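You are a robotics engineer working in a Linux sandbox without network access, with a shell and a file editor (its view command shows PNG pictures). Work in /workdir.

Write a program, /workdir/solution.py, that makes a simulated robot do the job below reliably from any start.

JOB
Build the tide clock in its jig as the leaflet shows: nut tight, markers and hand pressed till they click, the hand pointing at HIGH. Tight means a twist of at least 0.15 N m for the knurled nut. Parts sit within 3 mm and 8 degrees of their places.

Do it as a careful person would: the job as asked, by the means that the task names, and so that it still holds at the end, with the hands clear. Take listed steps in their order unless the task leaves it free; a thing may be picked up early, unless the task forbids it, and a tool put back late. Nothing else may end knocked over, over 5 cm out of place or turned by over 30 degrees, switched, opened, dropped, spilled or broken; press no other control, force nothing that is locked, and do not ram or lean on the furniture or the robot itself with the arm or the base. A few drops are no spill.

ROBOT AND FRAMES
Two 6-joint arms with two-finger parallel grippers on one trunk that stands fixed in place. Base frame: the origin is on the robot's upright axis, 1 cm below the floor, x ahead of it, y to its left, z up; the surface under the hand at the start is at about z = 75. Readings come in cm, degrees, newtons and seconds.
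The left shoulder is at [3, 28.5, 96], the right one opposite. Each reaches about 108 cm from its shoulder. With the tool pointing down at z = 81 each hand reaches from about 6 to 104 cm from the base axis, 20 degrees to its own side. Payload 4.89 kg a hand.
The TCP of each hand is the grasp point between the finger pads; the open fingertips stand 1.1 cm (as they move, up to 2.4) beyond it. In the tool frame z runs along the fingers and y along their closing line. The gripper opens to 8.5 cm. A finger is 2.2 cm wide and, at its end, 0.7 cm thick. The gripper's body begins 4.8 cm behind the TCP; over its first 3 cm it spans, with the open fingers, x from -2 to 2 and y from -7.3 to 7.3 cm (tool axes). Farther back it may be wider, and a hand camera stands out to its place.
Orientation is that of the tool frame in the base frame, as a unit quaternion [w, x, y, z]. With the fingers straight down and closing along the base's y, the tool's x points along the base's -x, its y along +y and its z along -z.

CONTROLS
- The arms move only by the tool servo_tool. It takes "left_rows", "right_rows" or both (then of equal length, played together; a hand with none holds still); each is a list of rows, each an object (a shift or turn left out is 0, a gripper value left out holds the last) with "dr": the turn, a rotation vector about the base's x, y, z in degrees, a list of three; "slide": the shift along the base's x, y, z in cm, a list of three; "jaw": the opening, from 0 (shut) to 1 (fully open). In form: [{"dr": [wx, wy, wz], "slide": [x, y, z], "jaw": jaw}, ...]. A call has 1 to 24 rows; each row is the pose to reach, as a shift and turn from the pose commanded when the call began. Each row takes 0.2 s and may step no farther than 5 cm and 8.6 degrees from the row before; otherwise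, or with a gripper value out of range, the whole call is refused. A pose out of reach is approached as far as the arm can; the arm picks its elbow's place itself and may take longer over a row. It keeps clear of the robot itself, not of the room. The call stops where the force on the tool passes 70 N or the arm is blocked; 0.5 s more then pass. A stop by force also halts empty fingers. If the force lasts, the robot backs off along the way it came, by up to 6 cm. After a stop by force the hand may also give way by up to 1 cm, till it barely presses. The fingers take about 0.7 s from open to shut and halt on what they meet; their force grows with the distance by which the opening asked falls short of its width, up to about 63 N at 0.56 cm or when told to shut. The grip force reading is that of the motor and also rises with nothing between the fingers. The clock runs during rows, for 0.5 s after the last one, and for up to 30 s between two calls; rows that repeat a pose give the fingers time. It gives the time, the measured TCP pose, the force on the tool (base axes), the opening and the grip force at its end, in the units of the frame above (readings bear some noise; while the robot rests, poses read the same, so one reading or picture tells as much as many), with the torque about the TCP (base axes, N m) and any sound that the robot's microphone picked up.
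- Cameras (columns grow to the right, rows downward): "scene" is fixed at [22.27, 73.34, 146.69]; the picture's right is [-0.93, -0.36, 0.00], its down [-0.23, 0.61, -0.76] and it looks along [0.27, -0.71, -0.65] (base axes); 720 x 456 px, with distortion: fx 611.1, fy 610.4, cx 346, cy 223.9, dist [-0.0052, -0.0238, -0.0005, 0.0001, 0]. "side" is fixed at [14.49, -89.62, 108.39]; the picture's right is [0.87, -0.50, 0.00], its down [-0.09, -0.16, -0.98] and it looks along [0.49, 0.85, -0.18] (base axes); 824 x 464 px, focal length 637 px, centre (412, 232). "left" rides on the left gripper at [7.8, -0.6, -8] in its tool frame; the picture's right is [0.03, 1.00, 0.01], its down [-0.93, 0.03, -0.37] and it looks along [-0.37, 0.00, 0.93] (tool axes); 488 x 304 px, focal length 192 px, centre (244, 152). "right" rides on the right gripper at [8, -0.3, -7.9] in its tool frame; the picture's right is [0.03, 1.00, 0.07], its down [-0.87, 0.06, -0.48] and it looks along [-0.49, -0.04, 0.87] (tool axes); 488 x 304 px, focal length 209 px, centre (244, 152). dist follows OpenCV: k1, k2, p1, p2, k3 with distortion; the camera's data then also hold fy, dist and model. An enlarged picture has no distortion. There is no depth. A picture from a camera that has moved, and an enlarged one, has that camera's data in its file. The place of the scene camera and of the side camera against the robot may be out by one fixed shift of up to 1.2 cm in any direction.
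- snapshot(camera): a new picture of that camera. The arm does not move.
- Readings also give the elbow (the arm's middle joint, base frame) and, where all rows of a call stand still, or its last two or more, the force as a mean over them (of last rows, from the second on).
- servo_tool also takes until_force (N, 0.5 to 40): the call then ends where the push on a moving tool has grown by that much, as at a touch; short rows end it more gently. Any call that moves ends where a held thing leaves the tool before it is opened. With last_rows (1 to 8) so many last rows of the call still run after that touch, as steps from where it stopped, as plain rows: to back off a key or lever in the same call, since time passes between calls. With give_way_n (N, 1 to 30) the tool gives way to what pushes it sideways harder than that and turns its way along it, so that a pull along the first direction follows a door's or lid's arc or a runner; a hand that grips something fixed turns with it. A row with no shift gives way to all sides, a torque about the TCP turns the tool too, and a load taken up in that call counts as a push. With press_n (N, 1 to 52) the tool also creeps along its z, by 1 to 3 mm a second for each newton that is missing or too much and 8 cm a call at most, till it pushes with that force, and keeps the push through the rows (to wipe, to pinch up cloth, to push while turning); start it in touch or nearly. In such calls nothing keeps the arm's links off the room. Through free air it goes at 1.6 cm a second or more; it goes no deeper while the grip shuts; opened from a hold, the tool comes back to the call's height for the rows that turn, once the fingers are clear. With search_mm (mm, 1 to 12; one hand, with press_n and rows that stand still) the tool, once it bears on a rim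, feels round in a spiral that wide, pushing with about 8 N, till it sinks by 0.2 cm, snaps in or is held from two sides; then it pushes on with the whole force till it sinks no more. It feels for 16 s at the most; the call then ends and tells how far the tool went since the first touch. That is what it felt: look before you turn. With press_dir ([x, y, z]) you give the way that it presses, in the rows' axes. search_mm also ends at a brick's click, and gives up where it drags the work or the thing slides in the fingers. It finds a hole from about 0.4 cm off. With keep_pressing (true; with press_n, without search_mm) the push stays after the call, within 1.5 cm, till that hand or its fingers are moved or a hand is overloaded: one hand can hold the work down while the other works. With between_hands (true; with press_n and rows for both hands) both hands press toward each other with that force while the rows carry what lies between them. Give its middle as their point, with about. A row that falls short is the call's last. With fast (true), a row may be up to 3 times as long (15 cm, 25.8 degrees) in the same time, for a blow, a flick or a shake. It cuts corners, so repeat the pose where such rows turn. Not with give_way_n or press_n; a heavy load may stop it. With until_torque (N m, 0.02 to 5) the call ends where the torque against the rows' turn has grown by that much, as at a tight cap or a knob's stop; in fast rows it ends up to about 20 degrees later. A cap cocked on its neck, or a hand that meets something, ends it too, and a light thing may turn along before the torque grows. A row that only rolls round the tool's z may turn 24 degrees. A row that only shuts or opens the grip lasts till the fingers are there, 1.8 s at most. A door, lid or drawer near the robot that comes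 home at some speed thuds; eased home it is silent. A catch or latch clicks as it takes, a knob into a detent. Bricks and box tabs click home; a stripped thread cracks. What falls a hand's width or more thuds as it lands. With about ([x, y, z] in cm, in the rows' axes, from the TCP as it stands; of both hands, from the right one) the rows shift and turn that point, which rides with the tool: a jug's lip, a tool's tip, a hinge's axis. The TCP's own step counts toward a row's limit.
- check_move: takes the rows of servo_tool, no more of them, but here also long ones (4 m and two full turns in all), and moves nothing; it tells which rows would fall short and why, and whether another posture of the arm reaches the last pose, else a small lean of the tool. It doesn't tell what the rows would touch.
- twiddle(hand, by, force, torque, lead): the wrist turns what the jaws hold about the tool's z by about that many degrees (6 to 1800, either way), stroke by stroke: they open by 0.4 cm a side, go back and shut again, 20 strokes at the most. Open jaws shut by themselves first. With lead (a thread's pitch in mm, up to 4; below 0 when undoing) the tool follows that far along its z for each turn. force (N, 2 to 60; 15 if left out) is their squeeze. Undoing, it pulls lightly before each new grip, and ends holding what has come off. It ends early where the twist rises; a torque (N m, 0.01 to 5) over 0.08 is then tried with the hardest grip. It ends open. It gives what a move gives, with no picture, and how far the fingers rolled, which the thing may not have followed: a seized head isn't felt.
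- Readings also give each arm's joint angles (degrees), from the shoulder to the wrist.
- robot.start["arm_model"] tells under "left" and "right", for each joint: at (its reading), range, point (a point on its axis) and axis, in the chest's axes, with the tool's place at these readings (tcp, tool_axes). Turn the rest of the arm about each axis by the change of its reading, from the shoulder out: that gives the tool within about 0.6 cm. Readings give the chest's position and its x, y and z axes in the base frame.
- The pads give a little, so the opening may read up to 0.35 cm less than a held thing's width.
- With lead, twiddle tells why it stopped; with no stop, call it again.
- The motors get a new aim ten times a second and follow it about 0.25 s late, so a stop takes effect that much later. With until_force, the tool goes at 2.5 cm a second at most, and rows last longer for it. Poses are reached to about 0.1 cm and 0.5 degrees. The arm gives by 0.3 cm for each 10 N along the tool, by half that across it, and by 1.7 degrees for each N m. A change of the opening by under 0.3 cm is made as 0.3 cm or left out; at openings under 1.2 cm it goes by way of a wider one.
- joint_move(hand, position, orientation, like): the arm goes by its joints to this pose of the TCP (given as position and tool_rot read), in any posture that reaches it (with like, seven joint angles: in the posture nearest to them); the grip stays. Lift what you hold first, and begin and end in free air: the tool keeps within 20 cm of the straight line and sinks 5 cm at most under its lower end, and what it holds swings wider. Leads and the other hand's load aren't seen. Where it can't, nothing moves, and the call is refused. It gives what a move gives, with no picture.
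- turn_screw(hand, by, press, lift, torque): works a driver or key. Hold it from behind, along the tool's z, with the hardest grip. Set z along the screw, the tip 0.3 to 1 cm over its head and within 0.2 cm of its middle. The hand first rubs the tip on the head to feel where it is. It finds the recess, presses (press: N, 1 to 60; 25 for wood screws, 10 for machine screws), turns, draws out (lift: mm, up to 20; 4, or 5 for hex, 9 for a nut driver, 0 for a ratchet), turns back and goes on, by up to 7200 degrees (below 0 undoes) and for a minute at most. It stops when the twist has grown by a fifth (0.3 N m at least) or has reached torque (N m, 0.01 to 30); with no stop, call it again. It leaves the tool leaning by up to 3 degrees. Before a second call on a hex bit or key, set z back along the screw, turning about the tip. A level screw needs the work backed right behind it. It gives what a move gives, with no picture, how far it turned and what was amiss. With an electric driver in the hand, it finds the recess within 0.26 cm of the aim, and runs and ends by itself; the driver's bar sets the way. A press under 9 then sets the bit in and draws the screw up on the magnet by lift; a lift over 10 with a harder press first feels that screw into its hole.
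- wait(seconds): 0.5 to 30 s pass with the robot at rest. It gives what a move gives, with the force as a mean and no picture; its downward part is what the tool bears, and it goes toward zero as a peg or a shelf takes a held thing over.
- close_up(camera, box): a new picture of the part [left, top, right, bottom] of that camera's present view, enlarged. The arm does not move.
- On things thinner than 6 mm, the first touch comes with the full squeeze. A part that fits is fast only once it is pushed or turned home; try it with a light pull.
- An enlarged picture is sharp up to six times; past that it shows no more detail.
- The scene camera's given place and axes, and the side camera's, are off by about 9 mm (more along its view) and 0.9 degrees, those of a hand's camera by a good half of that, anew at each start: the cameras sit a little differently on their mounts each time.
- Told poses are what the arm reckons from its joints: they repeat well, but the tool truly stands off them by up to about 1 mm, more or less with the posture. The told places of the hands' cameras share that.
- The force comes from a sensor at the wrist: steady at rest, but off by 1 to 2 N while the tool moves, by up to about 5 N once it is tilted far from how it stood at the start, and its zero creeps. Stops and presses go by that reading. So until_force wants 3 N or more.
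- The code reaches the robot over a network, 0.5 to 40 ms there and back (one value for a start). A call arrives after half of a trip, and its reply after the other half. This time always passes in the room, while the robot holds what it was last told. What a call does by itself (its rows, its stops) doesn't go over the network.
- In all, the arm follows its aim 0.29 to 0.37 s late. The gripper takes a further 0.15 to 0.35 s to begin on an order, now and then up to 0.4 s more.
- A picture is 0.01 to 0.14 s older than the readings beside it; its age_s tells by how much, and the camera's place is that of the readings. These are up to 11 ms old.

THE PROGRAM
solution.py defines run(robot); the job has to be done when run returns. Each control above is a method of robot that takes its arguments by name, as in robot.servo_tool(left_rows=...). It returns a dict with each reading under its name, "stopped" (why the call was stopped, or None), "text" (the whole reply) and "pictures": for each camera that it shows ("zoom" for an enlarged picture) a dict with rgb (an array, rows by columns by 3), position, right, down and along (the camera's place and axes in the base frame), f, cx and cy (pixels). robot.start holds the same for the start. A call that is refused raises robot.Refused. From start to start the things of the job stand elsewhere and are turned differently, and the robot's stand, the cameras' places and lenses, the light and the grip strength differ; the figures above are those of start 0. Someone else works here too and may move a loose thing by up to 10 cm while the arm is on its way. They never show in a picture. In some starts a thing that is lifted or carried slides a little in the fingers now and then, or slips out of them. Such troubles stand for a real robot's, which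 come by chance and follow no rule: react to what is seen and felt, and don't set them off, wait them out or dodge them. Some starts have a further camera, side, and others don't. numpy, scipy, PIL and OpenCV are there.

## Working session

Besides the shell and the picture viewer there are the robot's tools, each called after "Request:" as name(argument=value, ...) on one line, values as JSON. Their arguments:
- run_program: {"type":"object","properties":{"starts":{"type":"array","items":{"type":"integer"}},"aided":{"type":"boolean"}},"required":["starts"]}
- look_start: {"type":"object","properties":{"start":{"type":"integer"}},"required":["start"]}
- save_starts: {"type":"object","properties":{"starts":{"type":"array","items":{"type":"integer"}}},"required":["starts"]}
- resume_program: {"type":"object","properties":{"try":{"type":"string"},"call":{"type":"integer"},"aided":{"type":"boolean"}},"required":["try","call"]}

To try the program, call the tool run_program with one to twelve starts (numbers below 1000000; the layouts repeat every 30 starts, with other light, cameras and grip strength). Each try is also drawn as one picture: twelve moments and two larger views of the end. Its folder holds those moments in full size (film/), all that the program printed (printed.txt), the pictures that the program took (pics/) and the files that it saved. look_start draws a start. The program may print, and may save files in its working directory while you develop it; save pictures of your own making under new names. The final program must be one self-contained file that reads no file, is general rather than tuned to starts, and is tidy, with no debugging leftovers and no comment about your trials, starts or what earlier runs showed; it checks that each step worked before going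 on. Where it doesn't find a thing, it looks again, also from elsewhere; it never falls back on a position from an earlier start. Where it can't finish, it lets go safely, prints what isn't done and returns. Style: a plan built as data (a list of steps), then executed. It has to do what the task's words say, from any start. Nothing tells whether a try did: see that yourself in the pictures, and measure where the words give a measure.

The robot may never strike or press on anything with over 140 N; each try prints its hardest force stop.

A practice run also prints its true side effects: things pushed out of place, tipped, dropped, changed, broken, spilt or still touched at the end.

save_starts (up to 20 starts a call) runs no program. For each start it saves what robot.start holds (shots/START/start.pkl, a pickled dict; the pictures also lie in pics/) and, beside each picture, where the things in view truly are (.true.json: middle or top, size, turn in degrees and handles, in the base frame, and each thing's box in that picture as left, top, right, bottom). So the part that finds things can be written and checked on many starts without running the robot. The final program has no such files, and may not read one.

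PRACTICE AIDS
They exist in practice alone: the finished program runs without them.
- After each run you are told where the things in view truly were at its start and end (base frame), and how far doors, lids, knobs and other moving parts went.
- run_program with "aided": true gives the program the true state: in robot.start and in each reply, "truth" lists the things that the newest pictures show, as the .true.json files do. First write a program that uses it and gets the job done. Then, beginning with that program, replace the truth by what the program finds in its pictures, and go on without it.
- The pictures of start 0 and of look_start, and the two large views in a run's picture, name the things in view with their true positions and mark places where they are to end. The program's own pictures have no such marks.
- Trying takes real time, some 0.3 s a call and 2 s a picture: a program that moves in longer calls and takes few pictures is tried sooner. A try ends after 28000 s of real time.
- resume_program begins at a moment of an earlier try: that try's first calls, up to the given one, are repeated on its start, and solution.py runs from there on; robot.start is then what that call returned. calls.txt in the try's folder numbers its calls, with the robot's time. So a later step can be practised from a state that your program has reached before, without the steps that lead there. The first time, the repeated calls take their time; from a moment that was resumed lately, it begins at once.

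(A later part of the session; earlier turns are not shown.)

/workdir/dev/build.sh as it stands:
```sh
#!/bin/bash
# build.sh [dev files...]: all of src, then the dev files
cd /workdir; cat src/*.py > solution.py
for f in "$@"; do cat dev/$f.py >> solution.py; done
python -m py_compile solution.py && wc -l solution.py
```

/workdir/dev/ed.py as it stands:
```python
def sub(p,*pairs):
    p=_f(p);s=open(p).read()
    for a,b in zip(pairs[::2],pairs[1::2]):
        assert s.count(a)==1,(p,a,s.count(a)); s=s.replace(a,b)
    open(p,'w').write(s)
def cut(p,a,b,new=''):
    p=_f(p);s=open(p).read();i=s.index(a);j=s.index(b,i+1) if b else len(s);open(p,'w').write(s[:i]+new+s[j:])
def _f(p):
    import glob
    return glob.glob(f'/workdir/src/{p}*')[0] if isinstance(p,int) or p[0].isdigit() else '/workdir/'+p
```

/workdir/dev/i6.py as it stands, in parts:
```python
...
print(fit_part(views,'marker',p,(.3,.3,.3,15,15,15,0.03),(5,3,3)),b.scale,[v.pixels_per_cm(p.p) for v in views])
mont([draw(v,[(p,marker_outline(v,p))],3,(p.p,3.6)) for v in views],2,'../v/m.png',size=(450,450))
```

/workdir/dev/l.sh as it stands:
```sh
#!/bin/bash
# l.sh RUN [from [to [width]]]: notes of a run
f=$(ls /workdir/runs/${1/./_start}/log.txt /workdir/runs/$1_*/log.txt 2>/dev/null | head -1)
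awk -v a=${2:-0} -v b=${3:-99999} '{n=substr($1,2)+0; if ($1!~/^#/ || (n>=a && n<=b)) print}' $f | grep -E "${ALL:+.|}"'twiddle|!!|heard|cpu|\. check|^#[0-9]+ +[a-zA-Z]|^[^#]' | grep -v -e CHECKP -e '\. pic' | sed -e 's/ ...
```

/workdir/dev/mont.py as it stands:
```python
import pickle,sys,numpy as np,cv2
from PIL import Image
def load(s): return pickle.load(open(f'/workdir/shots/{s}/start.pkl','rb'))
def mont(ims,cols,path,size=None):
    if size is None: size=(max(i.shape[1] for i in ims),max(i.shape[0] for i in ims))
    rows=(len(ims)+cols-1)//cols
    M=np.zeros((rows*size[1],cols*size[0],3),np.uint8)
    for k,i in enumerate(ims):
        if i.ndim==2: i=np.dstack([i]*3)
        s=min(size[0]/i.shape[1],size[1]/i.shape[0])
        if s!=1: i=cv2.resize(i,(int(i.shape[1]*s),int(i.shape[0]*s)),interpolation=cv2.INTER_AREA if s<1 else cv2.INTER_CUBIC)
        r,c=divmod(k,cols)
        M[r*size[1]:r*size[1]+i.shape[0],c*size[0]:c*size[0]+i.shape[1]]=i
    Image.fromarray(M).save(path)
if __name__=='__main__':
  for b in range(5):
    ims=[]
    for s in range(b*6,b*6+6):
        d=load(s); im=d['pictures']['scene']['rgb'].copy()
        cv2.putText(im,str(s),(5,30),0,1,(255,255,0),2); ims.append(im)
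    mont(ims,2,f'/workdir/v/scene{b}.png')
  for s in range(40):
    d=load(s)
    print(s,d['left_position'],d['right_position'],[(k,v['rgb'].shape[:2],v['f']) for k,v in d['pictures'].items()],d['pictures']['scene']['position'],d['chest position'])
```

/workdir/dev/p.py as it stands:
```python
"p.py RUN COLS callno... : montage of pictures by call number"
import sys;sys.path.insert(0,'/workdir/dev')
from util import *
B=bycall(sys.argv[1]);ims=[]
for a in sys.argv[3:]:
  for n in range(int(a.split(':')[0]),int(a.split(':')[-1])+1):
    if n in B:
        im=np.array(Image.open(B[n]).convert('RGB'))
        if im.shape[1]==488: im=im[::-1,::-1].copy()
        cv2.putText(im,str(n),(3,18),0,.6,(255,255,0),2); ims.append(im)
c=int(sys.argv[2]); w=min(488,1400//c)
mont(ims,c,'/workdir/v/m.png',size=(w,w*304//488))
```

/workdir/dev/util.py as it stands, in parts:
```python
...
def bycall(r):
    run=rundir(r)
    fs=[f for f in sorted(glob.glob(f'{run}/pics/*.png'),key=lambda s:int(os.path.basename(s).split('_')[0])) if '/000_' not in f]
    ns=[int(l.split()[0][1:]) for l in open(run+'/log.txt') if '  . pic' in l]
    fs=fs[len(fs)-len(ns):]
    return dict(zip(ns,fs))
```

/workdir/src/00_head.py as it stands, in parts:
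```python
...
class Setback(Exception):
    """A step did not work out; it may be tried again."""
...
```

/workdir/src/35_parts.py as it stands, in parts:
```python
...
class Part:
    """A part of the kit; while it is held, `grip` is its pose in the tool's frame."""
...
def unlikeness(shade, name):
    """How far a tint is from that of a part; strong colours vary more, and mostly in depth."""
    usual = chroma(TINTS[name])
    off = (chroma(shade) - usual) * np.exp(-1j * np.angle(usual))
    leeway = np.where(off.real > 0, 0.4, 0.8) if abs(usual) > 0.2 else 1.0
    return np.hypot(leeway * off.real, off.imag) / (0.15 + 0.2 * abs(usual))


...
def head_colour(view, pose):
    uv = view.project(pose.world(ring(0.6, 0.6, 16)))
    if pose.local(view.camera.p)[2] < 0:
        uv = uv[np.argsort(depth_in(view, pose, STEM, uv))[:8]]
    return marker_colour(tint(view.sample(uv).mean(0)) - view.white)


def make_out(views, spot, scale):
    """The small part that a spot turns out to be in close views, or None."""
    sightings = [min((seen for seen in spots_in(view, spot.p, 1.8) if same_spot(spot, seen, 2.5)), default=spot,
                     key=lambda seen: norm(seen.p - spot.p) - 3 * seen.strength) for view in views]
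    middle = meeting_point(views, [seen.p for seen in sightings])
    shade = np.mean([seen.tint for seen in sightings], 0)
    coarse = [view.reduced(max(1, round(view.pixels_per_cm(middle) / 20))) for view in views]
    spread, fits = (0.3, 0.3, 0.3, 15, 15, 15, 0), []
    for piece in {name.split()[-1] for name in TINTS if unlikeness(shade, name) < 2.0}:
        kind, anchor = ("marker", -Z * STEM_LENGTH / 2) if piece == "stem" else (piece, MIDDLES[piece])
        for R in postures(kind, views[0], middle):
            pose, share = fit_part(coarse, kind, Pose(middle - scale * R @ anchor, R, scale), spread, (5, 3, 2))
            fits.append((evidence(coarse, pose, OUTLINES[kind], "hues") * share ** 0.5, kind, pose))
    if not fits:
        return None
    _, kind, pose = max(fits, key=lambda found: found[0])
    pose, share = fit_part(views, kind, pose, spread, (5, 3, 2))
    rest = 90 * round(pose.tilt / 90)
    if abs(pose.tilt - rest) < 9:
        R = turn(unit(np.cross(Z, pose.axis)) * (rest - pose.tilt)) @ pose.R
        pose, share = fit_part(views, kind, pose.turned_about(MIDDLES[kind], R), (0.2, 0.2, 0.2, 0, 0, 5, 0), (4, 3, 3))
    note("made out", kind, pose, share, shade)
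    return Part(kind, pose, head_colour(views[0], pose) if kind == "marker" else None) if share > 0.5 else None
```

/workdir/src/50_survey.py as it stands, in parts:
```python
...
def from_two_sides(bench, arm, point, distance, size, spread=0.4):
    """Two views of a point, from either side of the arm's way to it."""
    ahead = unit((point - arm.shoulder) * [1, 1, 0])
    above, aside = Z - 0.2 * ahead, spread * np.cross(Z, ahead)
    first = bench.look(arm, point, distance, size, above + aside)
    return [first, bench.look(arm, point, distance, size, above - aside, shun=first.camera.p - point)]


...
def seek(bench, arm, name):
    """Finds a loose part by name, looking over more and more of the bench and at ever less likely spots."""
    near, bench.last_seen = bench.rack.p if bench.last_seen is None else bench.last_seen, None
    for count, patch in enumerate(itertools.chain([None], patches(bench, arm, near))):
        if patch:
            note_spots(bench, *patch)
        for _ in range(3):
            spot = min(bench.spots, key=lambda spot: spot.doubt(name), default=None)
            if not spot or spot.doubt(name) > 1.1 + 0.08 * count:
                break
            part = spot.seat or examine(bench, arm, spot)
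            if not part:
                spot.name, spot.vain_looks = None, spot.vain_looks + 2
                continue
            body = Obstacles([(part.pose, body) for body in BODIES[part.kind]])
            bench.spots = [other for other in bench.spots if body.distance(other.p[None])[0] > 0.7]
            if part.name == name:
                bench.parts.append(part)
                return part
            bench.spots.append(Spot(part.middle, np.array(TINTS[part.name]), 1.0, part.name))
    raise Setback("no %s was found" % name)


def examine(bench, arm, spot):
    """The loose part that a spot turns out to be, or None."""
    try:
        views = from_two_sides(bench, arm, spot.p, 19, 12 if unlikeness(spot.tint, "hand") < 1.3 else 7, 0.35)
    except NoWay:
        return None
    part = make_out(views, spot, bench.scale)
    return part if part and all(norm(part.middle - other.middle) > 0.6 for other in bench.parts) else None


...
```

```bash
cd /workdir/dev && python - <<'E'
from ed import *
sub(35,'''    return Part(kind, pose, head_colour(views[0], pose) if kind == "marker" else None) if share > 0.5 else None''','''    if share < 0.64 - 0.07 * spot.vain_looks:
        return None
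    return Part(kind, pose, head_colour(views[0], pose) if kind == "marker" else None)''')
sub(50,'spot.vain_looks + 2','spot.vain_looks + 1','''    raise Setback("no %s was found" % name)''','''    bench.spots = []
    raise Setback("no %s was found" % name)''',
'''    try:
        views = from_two_sides(bench, arm, spot.p, 19, 12 if unlikeness(spot.tint, "hand") < 1.3 else 7, 0.35)
''','''    size = 12 if unlikeness(spot.tint, "hand") < 1.1 else 7
    try:
        views = from_two_sides(bench, arm, spot.p, 19, size, (0.35, -0.55, 0.25)[spot.vain_looks % 3])
''')
E
cd ..; grep -H "regauge" runs/0{19,20,21}*/log.txt | python -c "
import sys,re,numpy as np
for l in sys.stdin:
    v=[np.array(x.split(),float) for x in re.findall(r'\[(.*?)\]',l)]
    sh=re.search(r'\] (\S+) (\S+) \[',l)
    if np.linalg.norm(v[0])>.15 or float(sh[2])<.6: print(l.strip().replace('/log.txt','')[5:])
"; grep -H "left the tool" runs/0{19,20,21}*/log.txt | cut -c1-250; grep -h "SETBACK" runs/02*/log.txt | cut -c1-200
```

```text
019_start31:#169 regauge washer [-0.07  0.03 -0.06] 1.007 0.510 [-0.14 -0.   -0.14] [0.07 2.36 0.96] 0.820
020_start31:#170 regauge washer [-0.12 -0.03 -0.11] 1.044 0.782 [-0.12 -0.07 -0.11] [-2.16  0.02 -0.77] 0.863
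020_start32:#556 regauge aqua marker [0.13 0.   0.12] 0.975 1.000 [ 0.11 -0.    0.1 ] [ 1.88 -3.34 -0.12] 1.000
020_start32:#688 regauge hand [-0.02 -0.18 -0.02] 0.997 0.592 [-0.   -0.13 -0.  ] [-4.29  9.56  0.81] 0.855
020_start35:#168 regauge washer [-0.11 -0.02 -0.11] 1.040 0.839 [-0.11 -0.03 -0.11] [-1.18 -1.2   0.21] 0.879
020_start35:#315 regauge white marker [ 0.03 -0.02  0.03] 0.953 0.548 [ 0.07 -0.04  0.05] [ 1.88 -0.13 -2.78] 0.674
021_start40:#348 regauge white marker [ 0.03 -0.02  0.02] 0.998 0.574 [ 0.03 -0.11  0.02] [ 6.35 -2.5   9.79] 0.565
021_start40:#649 regauge hand [ 0.14 -0.03  0.1 ] 0.976 0.850 [ 0.12 -0.01  0.09] [-7.39 -3.23 -0.01] 0.848
021_start41:#66 regauge movement [ 0.2  -0.02  0.14] 0.944 0.836 [ 0.2  -0.02  0.15] [0.09 1.32 0.19] 0.824
021_start65:#171 regauge washer [-0.11 -0.04 -0.1 ] 1.047 0.823 [-0.14 -0.02 -0.11] [-0.1   0.74 -0.02] 0.937
021_start65:#266 regauge white marker [-0.15 -0.01 -0.12] 0.996 0.938 [-0.15 -0.01 -0.12] [0.11 0.91 0.48] 0.938
021_start65:#515 regauge green marker [-0.15  0.   -0.11] 0.963 0.918 [-0.14  0.01 -0.1 ] [-2.29  3.15 -2.74] 0.937
021_start66:#517 regauge green marker [-0.12  0.04 -0.09] 0.973 0.958 [-0.11  0.04 -0.08] [ 0.12  2.26 -0.62] 1.000
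runs/019_start32/log.txt:#363   . t636.8   R[45.38 -0.96 77.87] F[-0.7 -0.6  0.7] T[ 0.07 -0.12 -0.07] w0.0 g0.0 {'stopped': 'stopped in row 3 (right hand): the held thing left the tool'}
runs/020_start32/log.txt:#64   . t69.7   L[32.35 30.45 83.56] F[ 0.1 -0.8  0.8] T[ 0.12 -0.01 -0.04] w5.34 g0.2 {'stopped': 'stopped in row 5 (left hand): the held thing left the tool'}
#567 SETBACK press the aqua marker in at 11 o'clock Setback('there is no room to grip the aqua marker') fit_marker bring fetch
#573 SETBACK press the aqua marker in at 11 o'clock Setback('there is no room to grip the aqua marker') fit_marker bring fetch
#579 SETBACK press the aqua marker in at 11 o'clock Setback('there is no room to grip the aqua marker') fit_marker bring fetch
#64 SETBACK set the movement into the jig Setback('the left arm was stopped on its way') fit_movement bring hover
#85 SETBACK set the movement into the jig NoWay('no clear way for the left arm') fit_movement bring hover
#472 SETBACK press the aqua marker in at 4 o'clock Setback('the fingers met something beside the aqua marker') fit_marker bring fetch take
#634 SETBACK press the hand on, pointing at HIGH NoWay('no clear way for the right arm') fit_hand bring hover
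#418 SETBACK press the aqua marker in at 4 o'clock NoWay('no clear way for the left arm') fit_marker bring hover
#477 SETBACK press the aqua marker in at 4 o'clock NoWay('no clear way for the left arm') fit_marker bring hover
#518 SETBACK press the aqua marker in at 4 o'clock NoWay('no clear way for the left arm') fit_marker bring hover
#102 SETBACK lay the dial over the movement Setback('a part was lost or stopped while it was carried') fit_dial move_dial carry
#130 SETBACK lay the dial over the movement Setback('the dial is not where it was') fit_dial measure_dial
#156 SETBACK lay the dial over the movement Setback('the dial is not where it was') fit_dial measure_dial
#521 SETBACK press the aqua marker in at 8 o'clock Setback('the fingers met something beside the aqua marker') fit_marker bring fetch take
#682 SETBACK press the hand on, pointing at HIGH Setback('the hand was not gripped') fit_hand bring fetch take
#696 SETBACK press the hand on, pointing at HIGH Setback('the hand was not gripped') fit_hand bring fetch take
#743 SETBACK press the hand on, pointing at HIGH Setback('the hand was not gripped') fit_hand bring fetch take
```

```bash
cd /workdir && dev/build.sh trace full a2
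```

```text
2242 solution.py
```

Request:
run_program(starts=[41,42,43,44,45,46,47,48,49,50])

```text
start 41: the program ran to its end; ended at 1184 s after 752 calls; force stops 0; side effects: none; picture: runs/022_start41/film.png
truly, at the start (base frame, cm): clock movement middle [37.2, 15.6, 77.5], turned 14.0 degrees; tide dial middle [47.4, 36.1, 80.0], turned -172.0 degrees; dial washer middle [45.6, -2.8, 76.5], turned 170.0 degrees; sea glass marker middle [55.6, -1.3, 76.8], turned -167.0 degrees; sea glass marker middle [60.8, -5.2, 76.8], turned 47.0 degrees; sea glass marker middle [67.4, -10.5, 75.9], turned 54.0 degrees; sea glass marker middle [52.5, -15.1, 76.8], turned 73.0 degrees; sea glass marker middle [61.3, -9.6, 76.8], turned -34.0 degrees; sea glass marker middle [56.1, -5.7, 76.8], turned 66.0 degrees; sea glass marker middle [52.0, -10.7, 76.8], turned -47.0 degrees; sea glass marker middle [56.6, -10.2, 76.8], turned -161.0 degrees; sea glass marker middle [67.8, 5.0, 75.9], turned -93.0 degrees; sea glass marker middle [51.5, -6.2, 76.8], turned -84.0 degrees; sea glass marker middle [44.9, 3.7, 75.8], turned -110.0 degrees; sea glass marker middle [74.5, -13.6, 75.9], turned 7.0 degrees; knurled nut middle [46.2, -8.5, 75.9], turned 105.0 degrees
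truly, at the end (base frame, cm): clock movement middle [55.3, 17.3, 78.7], turned -84.0 degrees; tide dial middle [54.1, 17.2, 78.4], turned -84.0 degrees; dial washer middle [54.1, 17.2, 79.2], turned 176.0 degrees; sea glass marker middle [61.1, 17.9, 79.2], turned -176.0 degrees; sea glass marker middle [58.2, 11.5, 79.2], turned 38.0 degrees; sea glass marker middle [48.4, 13.1, 79.2], turned -40.0 degrees; sea glass marker middle [53.4, 24.2, 79.2], turned 110.0 degrees; sea glass marker middle [51.2, 10.8, 79.2], turned -27.0 degrees; sea glass marker middle [60.5, 14.3, 79.2], turned 87.0 degrees; sea glass marker middle [47.1, 16.5, 79.2], turned -42.0 degrees; sea glass marker middle [47.7, 20.1, 79.2], turned 160.0 degrees; sea glass marker middle [59.8, 21.3, 79.2], turned -84.0 degrees; sea glass marker middle [54.8, 10.2, 79.2], turned -94.0 degrees; sea glass marker middle [50.0, 22.9, 79.2], turned 66.0 degrees; sea glass marker middle [57.0, 23.6, 79.2], turned -39.0 degrees; knurled nut middle [54.0, 17.2, 79.7], turned -140.0 degrees
screw the nut tight: the nut is no longer where it was
DONE

start 42: the program ran to its end; ended at 1163 s after 735 calls; force stops 0; side effects: none; picture: runs/022_start42/film.png
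truly, at the start (base frame, cm): clock movement middle [31.6, 5.8, 76.5], turned -92.0 degrees; tide dial middle [44.2, 36.6, 79.1], turned -8.0 degrees; dial washer middle [47.3, -12.6, 75.6], turned -180.0 degrees; sea glass marker middle [55.2, -21.9, 75.9], turned -155.0 degrees; sea glass marker middle [47.4, -7.4, 75.0], turned 147.0 degrees; sea glass marker middle [70.8, -28.8, 75.0], turned 43.0 degrees; sea glass marker middle [56.5, -13.8, 75.9], turned -131.0 degrees; sea glass marker middle [54.5, -26.0, 75.9], turned 93.0 degrees; sea glass marker middle [65.2, -9.9, 75.0], turned 104.0 degrees; sea glass marker middle [50.3, -25.3, 75.9], turned -166.0 degrees; sea glass marker middle [75.1, -19.6, 75.0], turned 152.0 degrees; sea glass marker middle [51.6, -17.2, 75.9], turned -6.0 degrees; sea glass marker middle [65.4, -17.7, 75.0], turned -149.0 degrees; sea glass marker middle [51.0, -21.2, 75.9], turned -10.0 degrees; sea glass marker middle [55.9, -17.8, 75.9], turned -180.0 degrees; knurled nut middle [40.3, -18.9, 74.7], turned -81.0 degrees
truly, at the end (base frame, cm): clock movement middle [51.4, 5.3, 77.6], turned -85.0 degrees; tide dial middle [50.3, 5.2, 77.4], turned -84.0 degrees; dial washer middle [50.3, 5.2, 78.1], turned -162.0 degrees; sea glass marker middle [56.7, 5.9, 78.1], turned -164.0 degrees; sea glass marker middle [54.1, 0.0, 78.1], turned -174.0 degrees; sea glass marker middle [45.1, 1.5, 78.1], turned -50.0 degrees; sea glass marker middle [50.9, -1.2, 78.1], turned -155.0 degrees; sea glass marker middle [56.2, 2.6, 78.1], turned 160.0 degrees; sea glass marker middle [47.6, -0.7, 78.1], turned -72.0 degrees; sea glass marker middle [43.9, 4.6, 78.1], turned -159.0 degrees; sea glass marker middle [55.5, 9.0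, 78.1], turned 67.0 degrees; sea glass marker middle [46.5, 10.5, 78.1], turned 24.0 degrees; sea glass marker middle [49.7, 11.6, 78.1], turned -114.0 degrees; sea glass marker middle [44.4, 7.9, 78.1], turned 11.0 degrees; sea glass marker middle [53.0, 11.1, 78.1], turned 171.0 degrees; knurled nut middle [50.2, 5.3, 78.6], turned 39.0 degrees
press the hand on, pointing at HIGH: the hand is no longer where it was
DONE

start 43: the program ran to its end; ended at 75 s after 70 calls; force stops 0; side effects: none; picture: runs/022_start43/film.png
truly, at the start (base frame, cm): clock movement middle [31.7, -4.4, 76.3], turned -84.0 degrees; tide dial middle [36.1, 32.7, 78.9], turned -74.0 degrees; dial washer middle [42.1, -10.2, 75.4], turned -165.0 degrees; sea glass marker middle [55.5, -19.8, 75.6], turned -178.0 degrees; sea glass marker middle [44.2, -5.9, 74.7], turned 100.0 degrees; sea glass marker middle [55.0, -24.1, 75.6], turned -65.0 degrees; sea glass marker middle [56.6, -33.4, 74.7], turned -8.0 degrees; sea glass marker middle [51.0, -19.3, 75.6], turned -39.0 degrees; sea glass marker middle [66.2, -11.5, 74.7], turned -83.0 degrees; sea glass marker middle [47.0, -14.6, 75.6], turned -12.0 degrees; sea glass marker middle [51.5, -15.0, 75.6], turned -4.0 degrees; sea glass marker middle [51.9, -10.8, 75.6], turned 19.0 degrees; sea glass marker middle [63.4, -17.2, 74.7], turned -145.0 degrees; sea glass marker middle [46.5, -18.8, 75.6], turned -62.0 degrees; sea glass marker middle [53.2, -29.2, 74.7], turned 77.0 degrees; knurled nut middle [34.6, -13.0, 74.4], turned 104.0 degrees
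truly, at the end (base frame, cm): clock movement middle [31.7, -4.4, 76.3], turned -84.0 degrees; tide dial middle [36.1, 32.7, 78.9], turned -74.0 degrees; dial washer middle [42.1, -10.2, 75.4], turned -165.0 degrees; sea glass marker middle [55.5, -19.8, 75.6], turned -178.0 degrees; sea glass marker middle [44.2, -5.9, 74.7], turned 100.0 degrees; sea glass marker middle [55.0, -24.1, 75.6], turned -65.0 degrees; sea glass marker middle [56.6, -33.4, 74.7], turned -8.0 degrees; sea glass marker middle [51.0, -19.3, 75.6], turned -39.0 degrees; sea glass marker middle [66.2, -11.5, 74.7], turned -83.0 degrees; sea glass marker middle [47.0, -14.6, 75.6], turned -12.0 degrees; sea glass marker middle [51.5, -15.0, 75.6], turned -4.0 degrees; sea glass marker middle [51.9, -10.8, 75.6], turned 19.0 degrees; sea glass marker middle [63.4, -17.2, 74.7], turned -145.0 degrees; sea glass marker middle [46.5, -18.8, 75.6], turned -62.0 degrees; sea glass marker middle [53.2, -29.2, 74.7], turned 77.0 degrees; knurled nut middle [34.6, -13.0, 74.4], turned 104.0 degrees
stock: the dial was not found
stock: the dial was not found
stock: the dial was not found
Traceback (most recent call last):
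  File "solution.py", line 2233, in run
    b=Bench(robot);steps=persist(b,'stock',take_stock,());note(steps)
                         ~~~~~~~^^^^^^^^^^^^^^^^^^^^^^^^^
  File "solution.py", line 2159, in persist
    raise Setback("could not " + title)
<run_path>.Setback: could not stock

start 44: the program ran to its end; ended at 126 s after 133 calls; force stops 0; side effects: none; picture: runs/022_start44/film.png
truly, at the start (base frame, cm): clock movement middle [41.5, 14.8, 76.3], turned 163.0 degrees; tide dial middle [55.8, 28.3, 78.8], turned 68.0 degrees; dial washer middle [45.5, -9.0, 75.3], turned 8.0 degrees; sea glass marker middle [56.5, -15.6, 75.6], turned -171.0 degrees; sea glass marker middle [60.3, -10.7, 75.6], turned -2.0 degrees; sea glass marker middle [71.3, -15.0, 74.7], turned -8.0 degrees; sea glass marker middle [38.8, -12.4, 74.7], turned 96.0 degrees; sea glass marker middle [75.8, -20.7, 74.7], turned -11.0 degrees; sea glass marker middle [55.2, -7.1, 75.6], turned 175.0 degrees; sea glass marker middle [55.8, -11.4, 75.6], turned -171.0 degrees; sea glass marker middle [51.3, -12.0, 75.6], turned -130.0 degrees; sea glass marker middle [69.5, -6.6, 74.7], turned -121.0 degrees; sea glass marker middle [52.0, -16.3, 75.6], turned 45.0 degrees; sea glass marker middle [55.7, -2.2, 74.7], turned 61.0 degrees; sea glass marker middle [63.6, -26.9, 74.7], turned -130.0 degrees; knurled nut middle [46.8, -10.7, 74.7], turned 26.0 degrees
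truly, at the end (base frame, cm): clock movement middle [41.5, 14.8, 76.3], turned 163.0 degrees; tide dial middle [55.8, 28.3, 78.8], turned 68.0 degrees; dial washer middle [45.5, -9.0, 75.3], turned 8.0 degrees; sea glass marker middle [56.5, -15.6, 75.6], turned -171.0 degrees; sea glass marker middle [60.3, -10.7, 75.6], turned -2.0 degrees; sea glass marker middle [71.3, -15.0, 74.7], turned -8.0 degrees; sea glass marker middle [38.8, -12.4, 74.7], turned 96.0 degrees; sea glass marker middle [75.8, -20.7, 74.7], turned -11.0 degrees; sea glass marker middle [55.2, -7.1, 75.6], turned 175.0 degrees; sea glass marker middle [55.8, -11.4, 75.6], turned -171.0 degrees; sea glass marker middle [51.3, -12.0, 75.6], turned -130.0 degrees; sea glass marker middle [69.5, -6.6, 74.7], turned -121.0 degrees; sea glass marker middle [52.0, -16.3, 75.6], turned 45.0 degrees; sea glass marker middle [55.7, -2.2, 74.7], turned 61.0 degrees; sea glass marker middle [63.6, -26.9, 74.7], turned -130.0 degrees; knurled nut middle [46.8, -10.7, 74.7], turned 26.0 degrees
stock: the leaflet could not be read
stock: the leaflet could not be read
stock: the leaflet could not be read
Traceback (most recent call last):
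  File "solution.py", line 2233, in run
    b=Bench(robot);steps=persist(b,'stock',take_stock,());note(steps)
                         ~~~~~~~^^^^^^^^^^^^^^^^^^^^^^^^^
  File "solution.py", line 2159, in persist
    raise Setback("could not " + title)
<run_path>.Setback: could not stock

start 45: the program ran to its end; ended at 1234 s after 778 calls; force stops 0; side effects: none; picture: runs/022_start45/film.png
truly, at the start (base frame, cm): clock movement middle [28.5, 8.2, 76.2], turned 88.0 degrees; tide dial middle [46.7, 12.6, 78.5], turned -83.0 degrees; dial washer middle [39.6, -23.3, 75.3], turned 19.0 degrees; sea glass marker middle [46.1, -31.3, 75.6], turned -174.0 degrees; sea glass marker middle [46.3, -17.4, 74.5], turned -109.0 degrees; sea glass marker middle [62.5, -38.3, 74.6], turned 38.0 degrees; sea glass marker middle [29.6, -29.1, 74.6], turned -25.0 degrees; sea glass marker middle [55.2, -25.7, 75.6], turned 5.0 degrees; sea glass marker middle [60.5, -19.2, 74.6], turned -151.0 degrees; sea glass marker middle [50.4, -26.2, 75.6], turned 174.0 degrees; sea glass marker middle [61.8, -32.9, 74.6], turned 76.0 degrees; sea glass marker middle [53.0, -18.1, 74.9], turned -87.0 degrees; sea glass marker middle [50.9, -30.8, 75.6], turned -121.0 degrees; sea glass marker middle [45.7, -26.7, 75.6], turned 152.0 degrees; sea glass marker middle [46.0, -45.0, 74.6], turned -112.0 degrees; knurled nut middle [25.3, -21.6, 74.2], turned -122.0 degrees
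truly, at the end (base frame, cm): clock movement middle [48.2, -4.2, 77.5], turned -92.0 degrees; tide dial middle [46.9, -4.1, 77.2], turned -92.0 degrees; dial washer middle [47.0, -4.1, 78.0], turned 29.0 degrees; sea glass marker middle [54.2, -4.3, 78.1], turned -115.0 degrees; sea glass marker middle [43.2, -10.3, 78.1], turned 108.0 degrees; sea glass marker middle [50.4, -10.5, 78.1], turned 163.0 degrees; sea glass marker middle [47.1, 3.1, 78.1], turned -112.0 degrees; sea glass marker middle [53.1, -7.9, 78.1], turned 48.0 degrees; sea glass marker middle [40.6, -7.6, 78.1], turned -91.0 degrees; sea glass marker middle [39.7, -3.9, 78.1], turned -158.0 degrees; sea glass marker middle [50.7, 2.0, 78.1], turned -2.0 degrees; sea glass marker middle [53.3, -0.7, 78.1], turned 58.0 degrees; sea glass marker middle [46.7, -11.3, 78.1], turned -62.0 degrees; sea glass marker middle [40.8, -0.3, 78.1], turned -165.0 degrees; sea glass marker middle [43.5, 2.2, 78.1], turned -136.0 degrees; knurled nut middle [47.0, -4.1, 78.6], turned -140.0 degrees
press the hand on, pointing at HIGH: the hand is no longer where it was
press the hand on, pointing at HIGH: the hand is no longer where it was
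DONE

start 46: the program ran to its end; ended at 1040 s after 648 calls; force stops 0; side effects: none; picture: runs/022_start46/film.png
truly, at the start (base frame, cm): clock movement middle [43.6, 8.3, 76.6], turned 168.0 degrees; tide dial middle [60.5, 28.6, 79.3], turned -62.0 degrees; dial washer middle [57.6, -5.9, 75.7], turned -178.0 degrees; sea glass marker middle [62.7, -6.5, 76.0], turned -129.0 degrees; sea glass marker middle [61.2, -14.8, 76.0], turned 170.0 degrees; sea glass marker middle [64.8, -19.7, 76.0], turned -161.0 degrees; sea glass marker middle [74.9, -28.9, 75.1], turned -44.0 degrees; sea glass marker middle [65.5, -15.5, 76.0], turned 16.0 degrees; sea glass marker middle [67.0, -7.2, 76.0], turned -119.0 degrees; sea glass marker middle [69.8, -16.3, 76.0], turned 95.0 degrees; sea glass marker middle [66.2, -11.4, 76.0], turned -59.0 degrees; sea glass marker middle [64.5, -1.5, 75.1], turned 56.0 degrees; sea glass marker middle [70.6, -12.2, 76.0], turned -12.0 degrees; sea glass marker middle [61.9, -10.6, 76.0], turned 72.0 degrees; sea glass marker middle [82.3, -23.2, 75.1], turned -82.0 degrees; knurled nut middle [42.5, -4.6, 74.7], turned -27.0 degrees
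truly, at the end (base frame, cm): clock movement middle [63.2, 11.0, 77.8], turned -84.0 degrees; tide dial middle [62.0, 10.9, 77.6], turned -84.0 degrees; dial washer middle [62.0, 10.9, 78.2], turned -161.0 degrees; sea glass marker middle [68.6, 11.6, 78.3], turned -122.0 degrees; sea glass marker middle [68.0, 8.2, 78.3], turned -158.0 degrees; sea glass marker middle [65.9, 5.5, 78.3], turned -169.0 degrees; sea glass marker middle [61.3, 17.5, 78.3], turned -143.0 degrees; sea glass marker middle [59.3, 4.9, 78.3], turned -22.0 degrees; sea glass marker middle [56.6, 7.0, 78.3], turned 141.0 degrees; sea glass marker middle [55.4, 10.2, 78.3], turned 116.0 degrees; sea glass marker middle [58.1, 16.2, 78.3], turned -37.0 degrees; sea glass marker middle [67.3, 14.8, 78.3], turned -68.0 degrees; sea glass marker middle [62.7, 4.3, 78.3], turned -20.0 degrees; sea glass marker middle [56.0, 13.6, 78.3], turned 123.0 degrees; sea glass marker middle [64.7, 16.9, 78.3], turned -28.0 degrees; knurled nut middle [62.0, 10.8, 78.8], turned -162.0 degrees
press the hand on, pointing at HIGH: the hand is no longer where it was
DONE

start 47: the program ran to its end; ended at 1243 s after 791 calls; force stops 0; side effects: none; picture: runs/022_start47/film.png
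truly, at the start (base frame, cm): clock movement middle [35.7, 32.0, 75.8], turned -65.0 degrees; tide dial middle [52.9, 28.9, 78.3], turned 134.0 degrees; dial washer middle [48.1, -4.4, 74.9], turned -169.0 degrees; sea glass marker middle [57.6, -8.1, 75.2], turned -123.0 degrees; sea glass marker middle [40.9, 5.4, 74.3], turned 177.0 degrees; sea glass marker middle [58.8, -31.3, 74.3], turned 98.0 degrees; sea glass marker middle [41.5, -24.6, 74.3], turned -66.0 degrees; sea glass marker middle [57.5, -4.0, 75.2], turned 104.0 degrees; sea glass marker middle [67.2, -1.6, 74.3], turned 85.0 degrees; sea glass marker middle [47.8, -10.0, 74.7], turned 28.0 degrees; sea glass marker middle [69.2, -17.7, 74.3], turned -174.0 degrees; sea glass marker middle [57.6, -12.3, 75.2], turned 148.0 degrees; sea glass marker middle [70.4, -12.8, 74.3], turned 15.0 degrees; sea glass marker middle [53.3, -12.3, 75.2], turned 98.0 degrees; sea glass marker middle [65.8, -27.6, 74.3], turned 147.0 degrees; knurled nut middle [36.2, -5.3, 74.0], turned -133.0 degrees
truly, at the end (base frame, cm): clock movement middle [56.1, 11.9, 77.0], turned -87.0 degrees; tide dial middle [55.0, 11.8, 76.7], turned -86.0 degrees; dial washer middle [55.0, 11.8, 77.4], turned -153.0 degrees; sea glass marker middle [61.5, 12.2, 77.5], turned -149.0 degrees; sea glass marker middle [58.6, 6.4, 77.5], turned -146.0 degrees; sea glass marker middle [52.1, 6.0, 77.5], turned -116.0 degrees; sea glass marker middle [54.6, 18.2, 77.5], turned -146.0 degrees; sea glass marker middle [60.8, 8.9, 77.5], turned 139.0 degrees; sea glass marker middle [49.6, 8.2, 77.5], turned -148.0 degrees; sea glass marker middle [48.5, 11.4, 77.5], turned -57.0 degrees; sea glass marker middle [60.4, 15.4,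 77.5], turned -115.0 degrees; sea glass marker middle [49.2, 14.7, 77.5], turned -163.0 degrees; sea glass marker middle [55.4, 5.3, 77.5], turned -41.0 degrees; sea glass marker middle [51.4, 17.2, 77.5], turned 115.0 degrees; sea glass marker middle [57.9, 17.6, 77.5], turned -11.0 degrees; knurled nut middle [54.9, 11.8, 77.9], turned 47.0 degrees
press the aqua marker in at 2 o'clock: the aqua marker is no longer where it was
DONE

start 48: the program ran to its end; ended at 1048 s after 661 calls; force stops 0; side effects: none; picture: runs/022_start48/film.png
truly, at the start (base frame, cm): clock movement middle [44.5, 27.7, 76.1], turned 176.0 degrees; tide dial middle [61.8, 37.4, 78.5], turned 172.0 degrees; dial washer middle [57.3, -1.9, 75.2], turned -22.0 degrees; sea glass marker middle [66.7, -6.9, 75.4], turned 150.0 degrees; sea glass marker middle [61.7, -10.7, 75.4], turned 32.0 degrees; sea glass marker middle [66.5, -22.2, 74.5], turned 31.0 degrees; sea glass marker middle [57.2, -23.9, 74.5], turned 132.0 degrees; sea glass marker middle [79.4, -11.5, 74.5], turned 2.0 degrees; sea glass marker middle [62.2, -6.4, 75.4], turned -179.0 degrees; sea glass marker middle [67.2, -2.6, 75.4], turned 29.0 degrees; sea glass marker middle [66.2, -11.2, 75.4], turned 23.0 degrees; sea glass marker middle [68.5, 2.3, 74.5], turned 43.0 degrees; sea glass marker middle [71.2, -7.4, 75.4], turned -11.0 degrees; sea glass marker middle [45.9, 13.2, 74.5], turned 104.0 degrees; sea glass marker middle [73.3, -23.1, 74.5], turned 32.0 degrees; knurled nut middle [49.4, 3.9, 74.1], turned 87.0 degrees
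truly, at the end (base frame, cm): clock movement middle [62.9, 13.8, 77.3], turned -87.0 degrees; tide dial middle [61.8, 13.7, 77.0], turned -87.0 degrees; dial washer middle [61.8, 13.6, 77.7], turned -1.0 degrees; sea glass marker middle [68.6, 14.0, 77.8], turned 139.0 degrees; sea glass marker middle [67.9, 10.6, 77.8], turned 65.0 degrees; sea glass marker middle [56.1, 10.0, 77.8], turned 108.0 degrees; sea glass marker middle [61.4, 20.5, 77.8], turned 139.0 degrees; sea glass marker middle [58.7, 7.6, 77.8], turned -146.0 degrees; sea glass marker middle [65.5, 8.0, 77.8], turned -160.0 degrees; sea glass marker middle [55.0, 13.3, 77.8], turned 48.0 degrees; sea glass marker middle [55.7, 16.8, 77.8], turned -20.0 degrees; sea glass marker middle [58.1, 19.4, 77.8], turned -147.0 degrees; sea glass marker middle [62.2, 6.9, 77.8], turned 8.0 degrees; sea glass marker middle [64.9, 19.8, 77.8], turned 153.0 degrees; sea glass marker middle [67.5, 17.4, 77.8], turned -72.0 degrees; knurled nut middle [61.8, 13.7, 78.3], turned 122.0 degrees
DONE

start 49: the program ran to its end; ended at 1037 s after 648 calls; force stops 0; side effects: none; picture: runs/022_start49/film.png
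truly, at the start (base frame, cm): clock movement middle [33.9, 22.7, 76.8], turned 72.0 degrees; tide dial middle [52.0, 22.8, 79.4], turned -176.0 degrees; dial washer middle [28.0, -18.0, 75.9], turned 1.0 degrees; sea glass marker middle [42.7, -17.1, 76.2], turned -5.0 degrees; sea glass marker middle [33.7, -26.2, 76.2], turned 172.0 degrees; sea glass marker middle [46.0, -38.2, 75.2], turned -80.0 degrees; sea glass marker middle [59.7, -36.8, 75.2], turned -4.0 degrees; sea glass marker middle [49.9, -15.4, 75.2], turned -94.0 degrees; sea glass marker middle [33.4, -17.3, 76.2], turned 146.0 degrees; sea glass marker middle [38.1, -17.2, 76.2], turned 12.0 degrees; sea glass marker middle [38.2, -21.6, 76.2], turned -28.0 degrees; sea glass marker middle [38.3, -26.0, 76.2], turned -175.0 degrees; sea glass marker middle [57.1, -11.8, 75.2], turned 59.0 degrees; sea glass marker middle [33.6, -21.7, 76.2], turned 35.0 degrees; sea glass marker middle [49.7, -28.0, 75.2], turned 6.0 degrees; knurled nut middle [29.4, -27.6, 75.2], turned -38.0 degrees
truly, at the end (base frame, cm): clock movement middle [47.0, 1.0, 78.0], turned -90.0 degrees; tide dial middle [45.8, 1.1, 77.8], turned -90.0 degrees; dial washer middle [45.8, 1.0, 78.5], turned 13.0 degrees; sea glass marker middle [52.7, 1.1, 78.6], turned 12.0 degrees; sea glass marker middle [49.2, -4.9, 78.6], turned -127.0 degrees; sea glass marker middle [42.3, -5.0, 78.6], turned -132.0 degrees; sea glass marker middle [45.8, 8.0, 78.6], turned 46.0 degrees; sea glass marker middle [39.8, -2.4, 78.6], turned -14.0 degrees; sea glass marker middle [51.8, -2.4, 78.6], turned 131.0 degrees; sea glass marker middle [38.9, 1.0, 78.6], turned 27.0 degrees; sea glass marker middle [42.3, 7.0, 78.6], turned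 47.0 degrees; sea glass marker middle [49.2, 7.1, 78.6], turned -145.0 degrees; sea glass marker middle [45.8, -5.9, 78.6], turned 150.0 degrees; sea glass marker middle [39.8, 4.5, 78.6], turned 5.0 degrees; sea glass marker middle [51.8, 4.5, 78.6], turned -88.0 degrees; knurled nut middle [45.8, 1.0, 79.0], turned 162.0 degrees
DONE

start 50: the program ran to its end; ended at 1093 s after 689 calls; force stops 0; side effects: none; picture: runs/022_start50/film.png
truly, at the start (base frame, cm): clock movement middle [40.8, 26.2, 75.9], turned 60.0 degrees; tide dial middle [59.8, 24.0, 78.1], turned -95.0 degrees; dial washer middle [48.0, -17.1, 74.9], turned -35.0 degrees; sea glass marker middle [58.5, -19.4, 75.2], turned -116.0 degrees; sea glass marker middle [52.5, -22.7, 75.2], turned -163.0 degrees; sea glass marker middle [50.0, -39.8, 74.2], turned 162.0 degrees; sea glass marker middle [60.1, -42.0, 74.2], turned -109.0 degrees; sea glass marker middle [57.3, -23.9, 75.2], turned -161.0 degrees; sea glass marker middle [56.5, -14.6, 74.6], turned -35.0 degrees; sea glass marker middle [56.2, -28.5, 75.2], turned -134.0 degrees; sea glass marker middle [61.0, -29.7, 75.2], turned -124.0 degrees; sea glass marker middle [62.7, -15.1, 74.2], turned -72.0 degrees; sea glass marker middle [51.4, -27.3, 75.2], turned 76.0 degrees; sea glass marker middle [53.1, -14.1, 74.2], turned 167.0 degrees; sea glass marker middle [71.2, -28.1, 74.2], turned 27.0 degrees; knurled nut middle [37.9, -23.3, 73.8], turned 110.0 degrees
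truly, at the end (base frame, cm): clock movement middle [57.6, -1.0, 77.2], turned -95.0 degrees; tide dial middle [56.3, -1.0, 77.0], turned -95.0 degrees; dial washer middle [56.2, -0.9, 77.7], turned -26.0 degrees; sea glass marker middle [63.7, -1.6, 77.8], turned -121.0 degrees; sea glass marker middle [62.4, -5.2, 77.8], turned -123.0 degrees; sea glass marker middle [52.0, -7.0, 77.8], turned -152.0 degrees; sea glass marker middle [57.0, 6.5, 77.8], turned -155.0 degrees; sea glass marker middle [59.4, -7.7, 77.8], turned -135.0 degrees; sea glass marker middle [49.5, -4.1, 77.8], turned -41.0 degrees; sea glass marker middle [48.9, -0.3, 77.8], turned -139.0 degrees; sea glass marker middle [50.2, 3.3, 77.8], turned -84.0 degrees; sea glass marker middle [53.2, 5.8, 77.8], turned 114.0 degrees; sea glass marker middle [55.6, -8.4, 77.8], turned 71.0 degrees; sea glass marker middle [63.1, 2.2, 77.8], turned -95.0 degrees; sea glass marker middle [60.6, 5.1, 77.8], turned -35.0 degrees; knurled nut middle [56.3, -0.9, 78.3], turned -2.0 degrees
DONE
```

```bash
cd /workdir; dev/l.sh 022.43 0 30; dev/l.sh 022.44 0 50 420; grep -H -B2 "SETBACK.*no longer" runs/022*/log.txt | grep -v "\. pic" | cut -c6-170; python dev/p.py 022.43 4 0:30; cp v/m.png v/m1.png; python dev/p.py 022.44 2 36:50
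```

```text
#16 dial <[36.36 32.49 79.7 ] yaw15.2 tilt0.0> -0.091 1
#17 dial <[36.76 32.66 76.2 ] yaw15.2 tilt0.0> -0.099 1
#26 SETBACK stock Setback('the dial was not found') take_stock find_dial
 File "solution.py", line 2233, in run
 b=Bench(robot);steps=persist(b,'stock',take_stock,());note(steps)
 ~~~~~~~^^^^^^^^^^^^^^^^^^^^^^^^^
 File "solution.py", line 2159, in persist
 raise Setback("could not " + title)
<run_path>.Setback: could not stock
#10 dial <[56.43 27.77 79.7 ] yaw158.3 tilt0.0> 0.343 1
#13 jig? <[57.02 8.98 75.29] yaw-3.3 tilt0.0> 0.891
#29 calibrated left 5 [ 0.33 -0.49 -0.23 0.24 0.19 0.33] <[55.79 28.33 79.42] yaw158.0 tilt0.1> 0.022 0.419 [ 0.08 -0.09]
#35 jig <[56.36 9.66 74.98] yaw-3.7 tilt0.0> 0.898
#41 leaflet <[15.3 3.91 -1.27] axis-179 tilt59.7> 0.484
#47 leaflet reads 0.388 ['white', 'white', 'white', 'white', 'white', 'white', 'white', 'white', 'white', 'white', 'white', 'white'] [{'white'}, {'white'}, {'brown', 'white'}] [ 0.1 0.07 0.1 0.07 0.1 0.08 -0.18 -0.09 0.09 0.07 0.1 0.07 0.09 0.08 0.09 0.07 0.1 0.08 0.1 0.08 0.1 0.08 0.11 0.08]
#47 SETBACK stock Setback('the leaflet could not be read') take_stock read_leaflet
 File "solution.py", line 2233, in run
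 b=Bench(robot);steps=persist(b,'stock',take_stock,());note(steps)
 ~~~~~~~^^^^^^^^^^^^^^^^^^^^^^^^^
 File "solution.py", line 2159, in persist
 raise Setback("could not " + title)
<run_path>.Setback: could not stock
022_start41/log.txt-#201 stands nut [0. 0. 0.] 0.000
022_start41/log.txt:#201 SETBACK screw the nut tight Setback('the nut is no longer where it was') fit_nut bring fetch take

022_start42/log.txt-#671 stands hand [0. 0. 0.] 0.000
022_start42/log.txt:#671 SETBACK press the hand on, pointing at HIGH Setback('the hand is no longer where it was') fit_hand bring fetch take

022_start45/log.txt-#729 stands hand [ 0.03 -0.01  0.  ] 0.391
022_start45/log.txt:#729 SETBACK press the hand on, pointing at HIGH Setback('the hand is no longer where it was') fit_hand bring fetch take

022_start45/log.txt-#741 stands hand [0.04 0.01 0.  ] 0.357
022_start45/log.txt:#741 SETBACK press the hand on, pointing at HIGH Setback('the hand is no longer where it was') fit_hand bring fetch take

022_start46/log.txt-#597 stands hand [0. 0. 0.] 0.000
022_start46/log.txt:#597 SETBACK press the hand on, pointing at HIGH Setback('the hand is no longer where it was') fit_hand bring fetch take

022_start47/log.txt-#421 stands aqua marker [0. 0. 0.] 0.000
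022_start47/log.txt:#421 SETBACK press the aqua marker in at 2 o'clock Setback('the aqua marker is no longer where it was') fit_marker bring fetch take
```

View /workdir/v/m1.png

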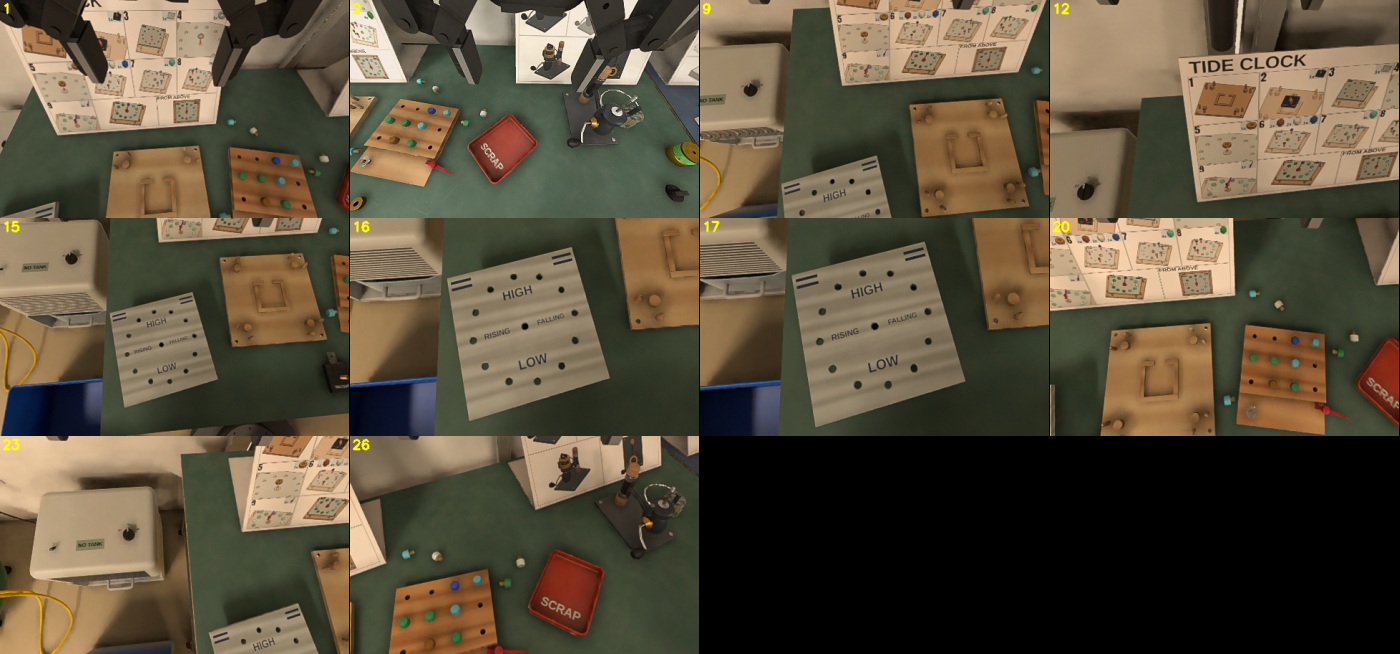

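View /workdir/v/m.png

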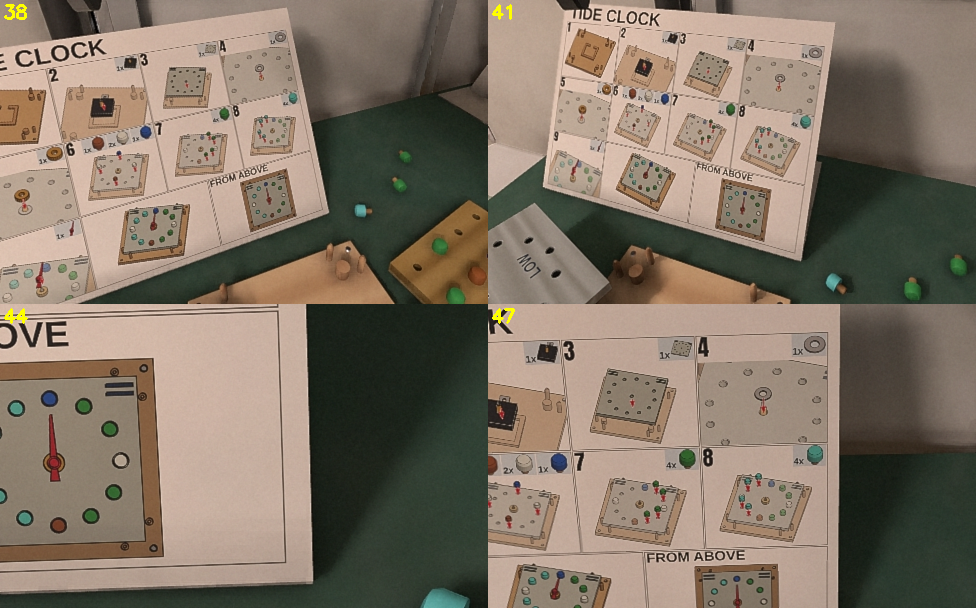

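```bash
cd /workdir && grep -H " leaflet <" runs/02*/log.txt | cut -c10-16,30-100 | tr '\n' ';'; echo; grep -h "^#[0-9]* dial <" runs/02*/log.txt | sed 's/.*> //' | tr '\n' ';'; cd dev; python - <<'E'
from util import *
ims=[]
for r,n in (('022.41',201),('022.42',671),('022.45',729),('022.46',597),('022.47',421)):
    B=bycall(r);ks=sorted(k for k in B if k<=n)[-2:]+sorted(k for k in B if k>n)[1:3]
    for k in ks:
        im=np.array(Image.open(B[k]).convert('RGB'))[::-1,::-1].copy();cv2.putText(im,f'{r} {k}',(3,18),0,.6,(255,255,0),2);ims.append(im)
mont(ims,4,'../v/m.png',size=(350,218))
E
```

```text
start31leaflet <[16.24 -0.02 -1.33] axis-180 tilt59.5> 0.956;start32leaflet <[16.24 -0.01 -1.37] axis-180 tilt59.7> 0.998;start33leaflet <[14.95 -2.1  -1.35] axis-180 tilt59.8> 1.000;start34leaflet <[14.47 -0.84 -1.3 ] axis-180 tilt59.7> 0.978;start35leaflet <[15.6   0.43 -1.24] axis-179 tilt59.6> 0.990;start36leaflet <[16.24 -0.04 -1.28] axis-180 tilt59.6> 0.908;start37leaflet <[16.24 -0.09 -1.22] axis180 tilt59.7> 1.000;start38leaflet <[13.49  0.57 -1.22] axis-177 tilt59.5> 0.993;start39leaflet <[14.17 -6.11 -1.29] axis-178 tilt59.6> 0.981;start40leaflet <[16.26 -0.07 -1.34] axis180 tilt59.7> 0.954;start41leaflet <[16.22  0.02 -1.26] axis-180 tilt59.6> 0.998;start61leaflet <[16.32  0.01 -1.4 ] axis-180 tilt59.6> 0.995;start65leaflet <[15.45 -0.22 -1.25] axis-180 tilt59.6> 0.988;start66leaflet <[16.28 -0.17 -1.42] axis180 tilt59.6> 0.984;start41leaflet <[16.24 -0.01 -1.3 ] axis-180 tilt59.6> 0.998;start42leaflet <[16.3  -0.07 -1.22] axis-180 tilt59.7> 0.977;start44leaflet <[15.3   3.91 -1.27] axis-179 tilt59.7> 0.484;start44leaflet <[15.3   3.91 -1.28] axis-179 tilt59.5> 0.475;start44 leaflet <[15.27  3.88 -1.31] axis-179 tilt59.8> 0.486;start45leaflet <[16.18 -0.05 -1.21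] axis180 tilt59.7> 1.000;start46leaflet <[14.53 -4.64 -1.17] axis179 tilt59.7> 0.987;start47leaflet <[14.65  4.79 -1.16] axis180 tilt59.7> 1.000;start48leaflet <[14.69 -0.02 -1.19] axis178 tilt59.6> 1.000;start49leaflet <[16.28 -0.47 -1.28] axis-180 tilt59.6> 0.968;start50leaflet <[16.26 -0.08 -1.34] axis180 tilt59.6> 1.000;
0.717 1;0.516 1;0.776 1;0.554 1;0.653 1;0.739 1;-0.180 1;0.310 1;-0.172 1;0.354 1;0.435 1;0.145 1;0.775 1;0.357 1;0.323 1;0.742 1;0.470 1;0.588 1;0.300 1;0.656 1;-0.091 1;-0.099 1;-0.081 1;-0.087 1;-0.083 1;-0.090 1;0.343 1;0.345 1;0.362 1;0.508 1;0.552 1;0.571 1;0.338 1;0.333 1;0.347 1;
```

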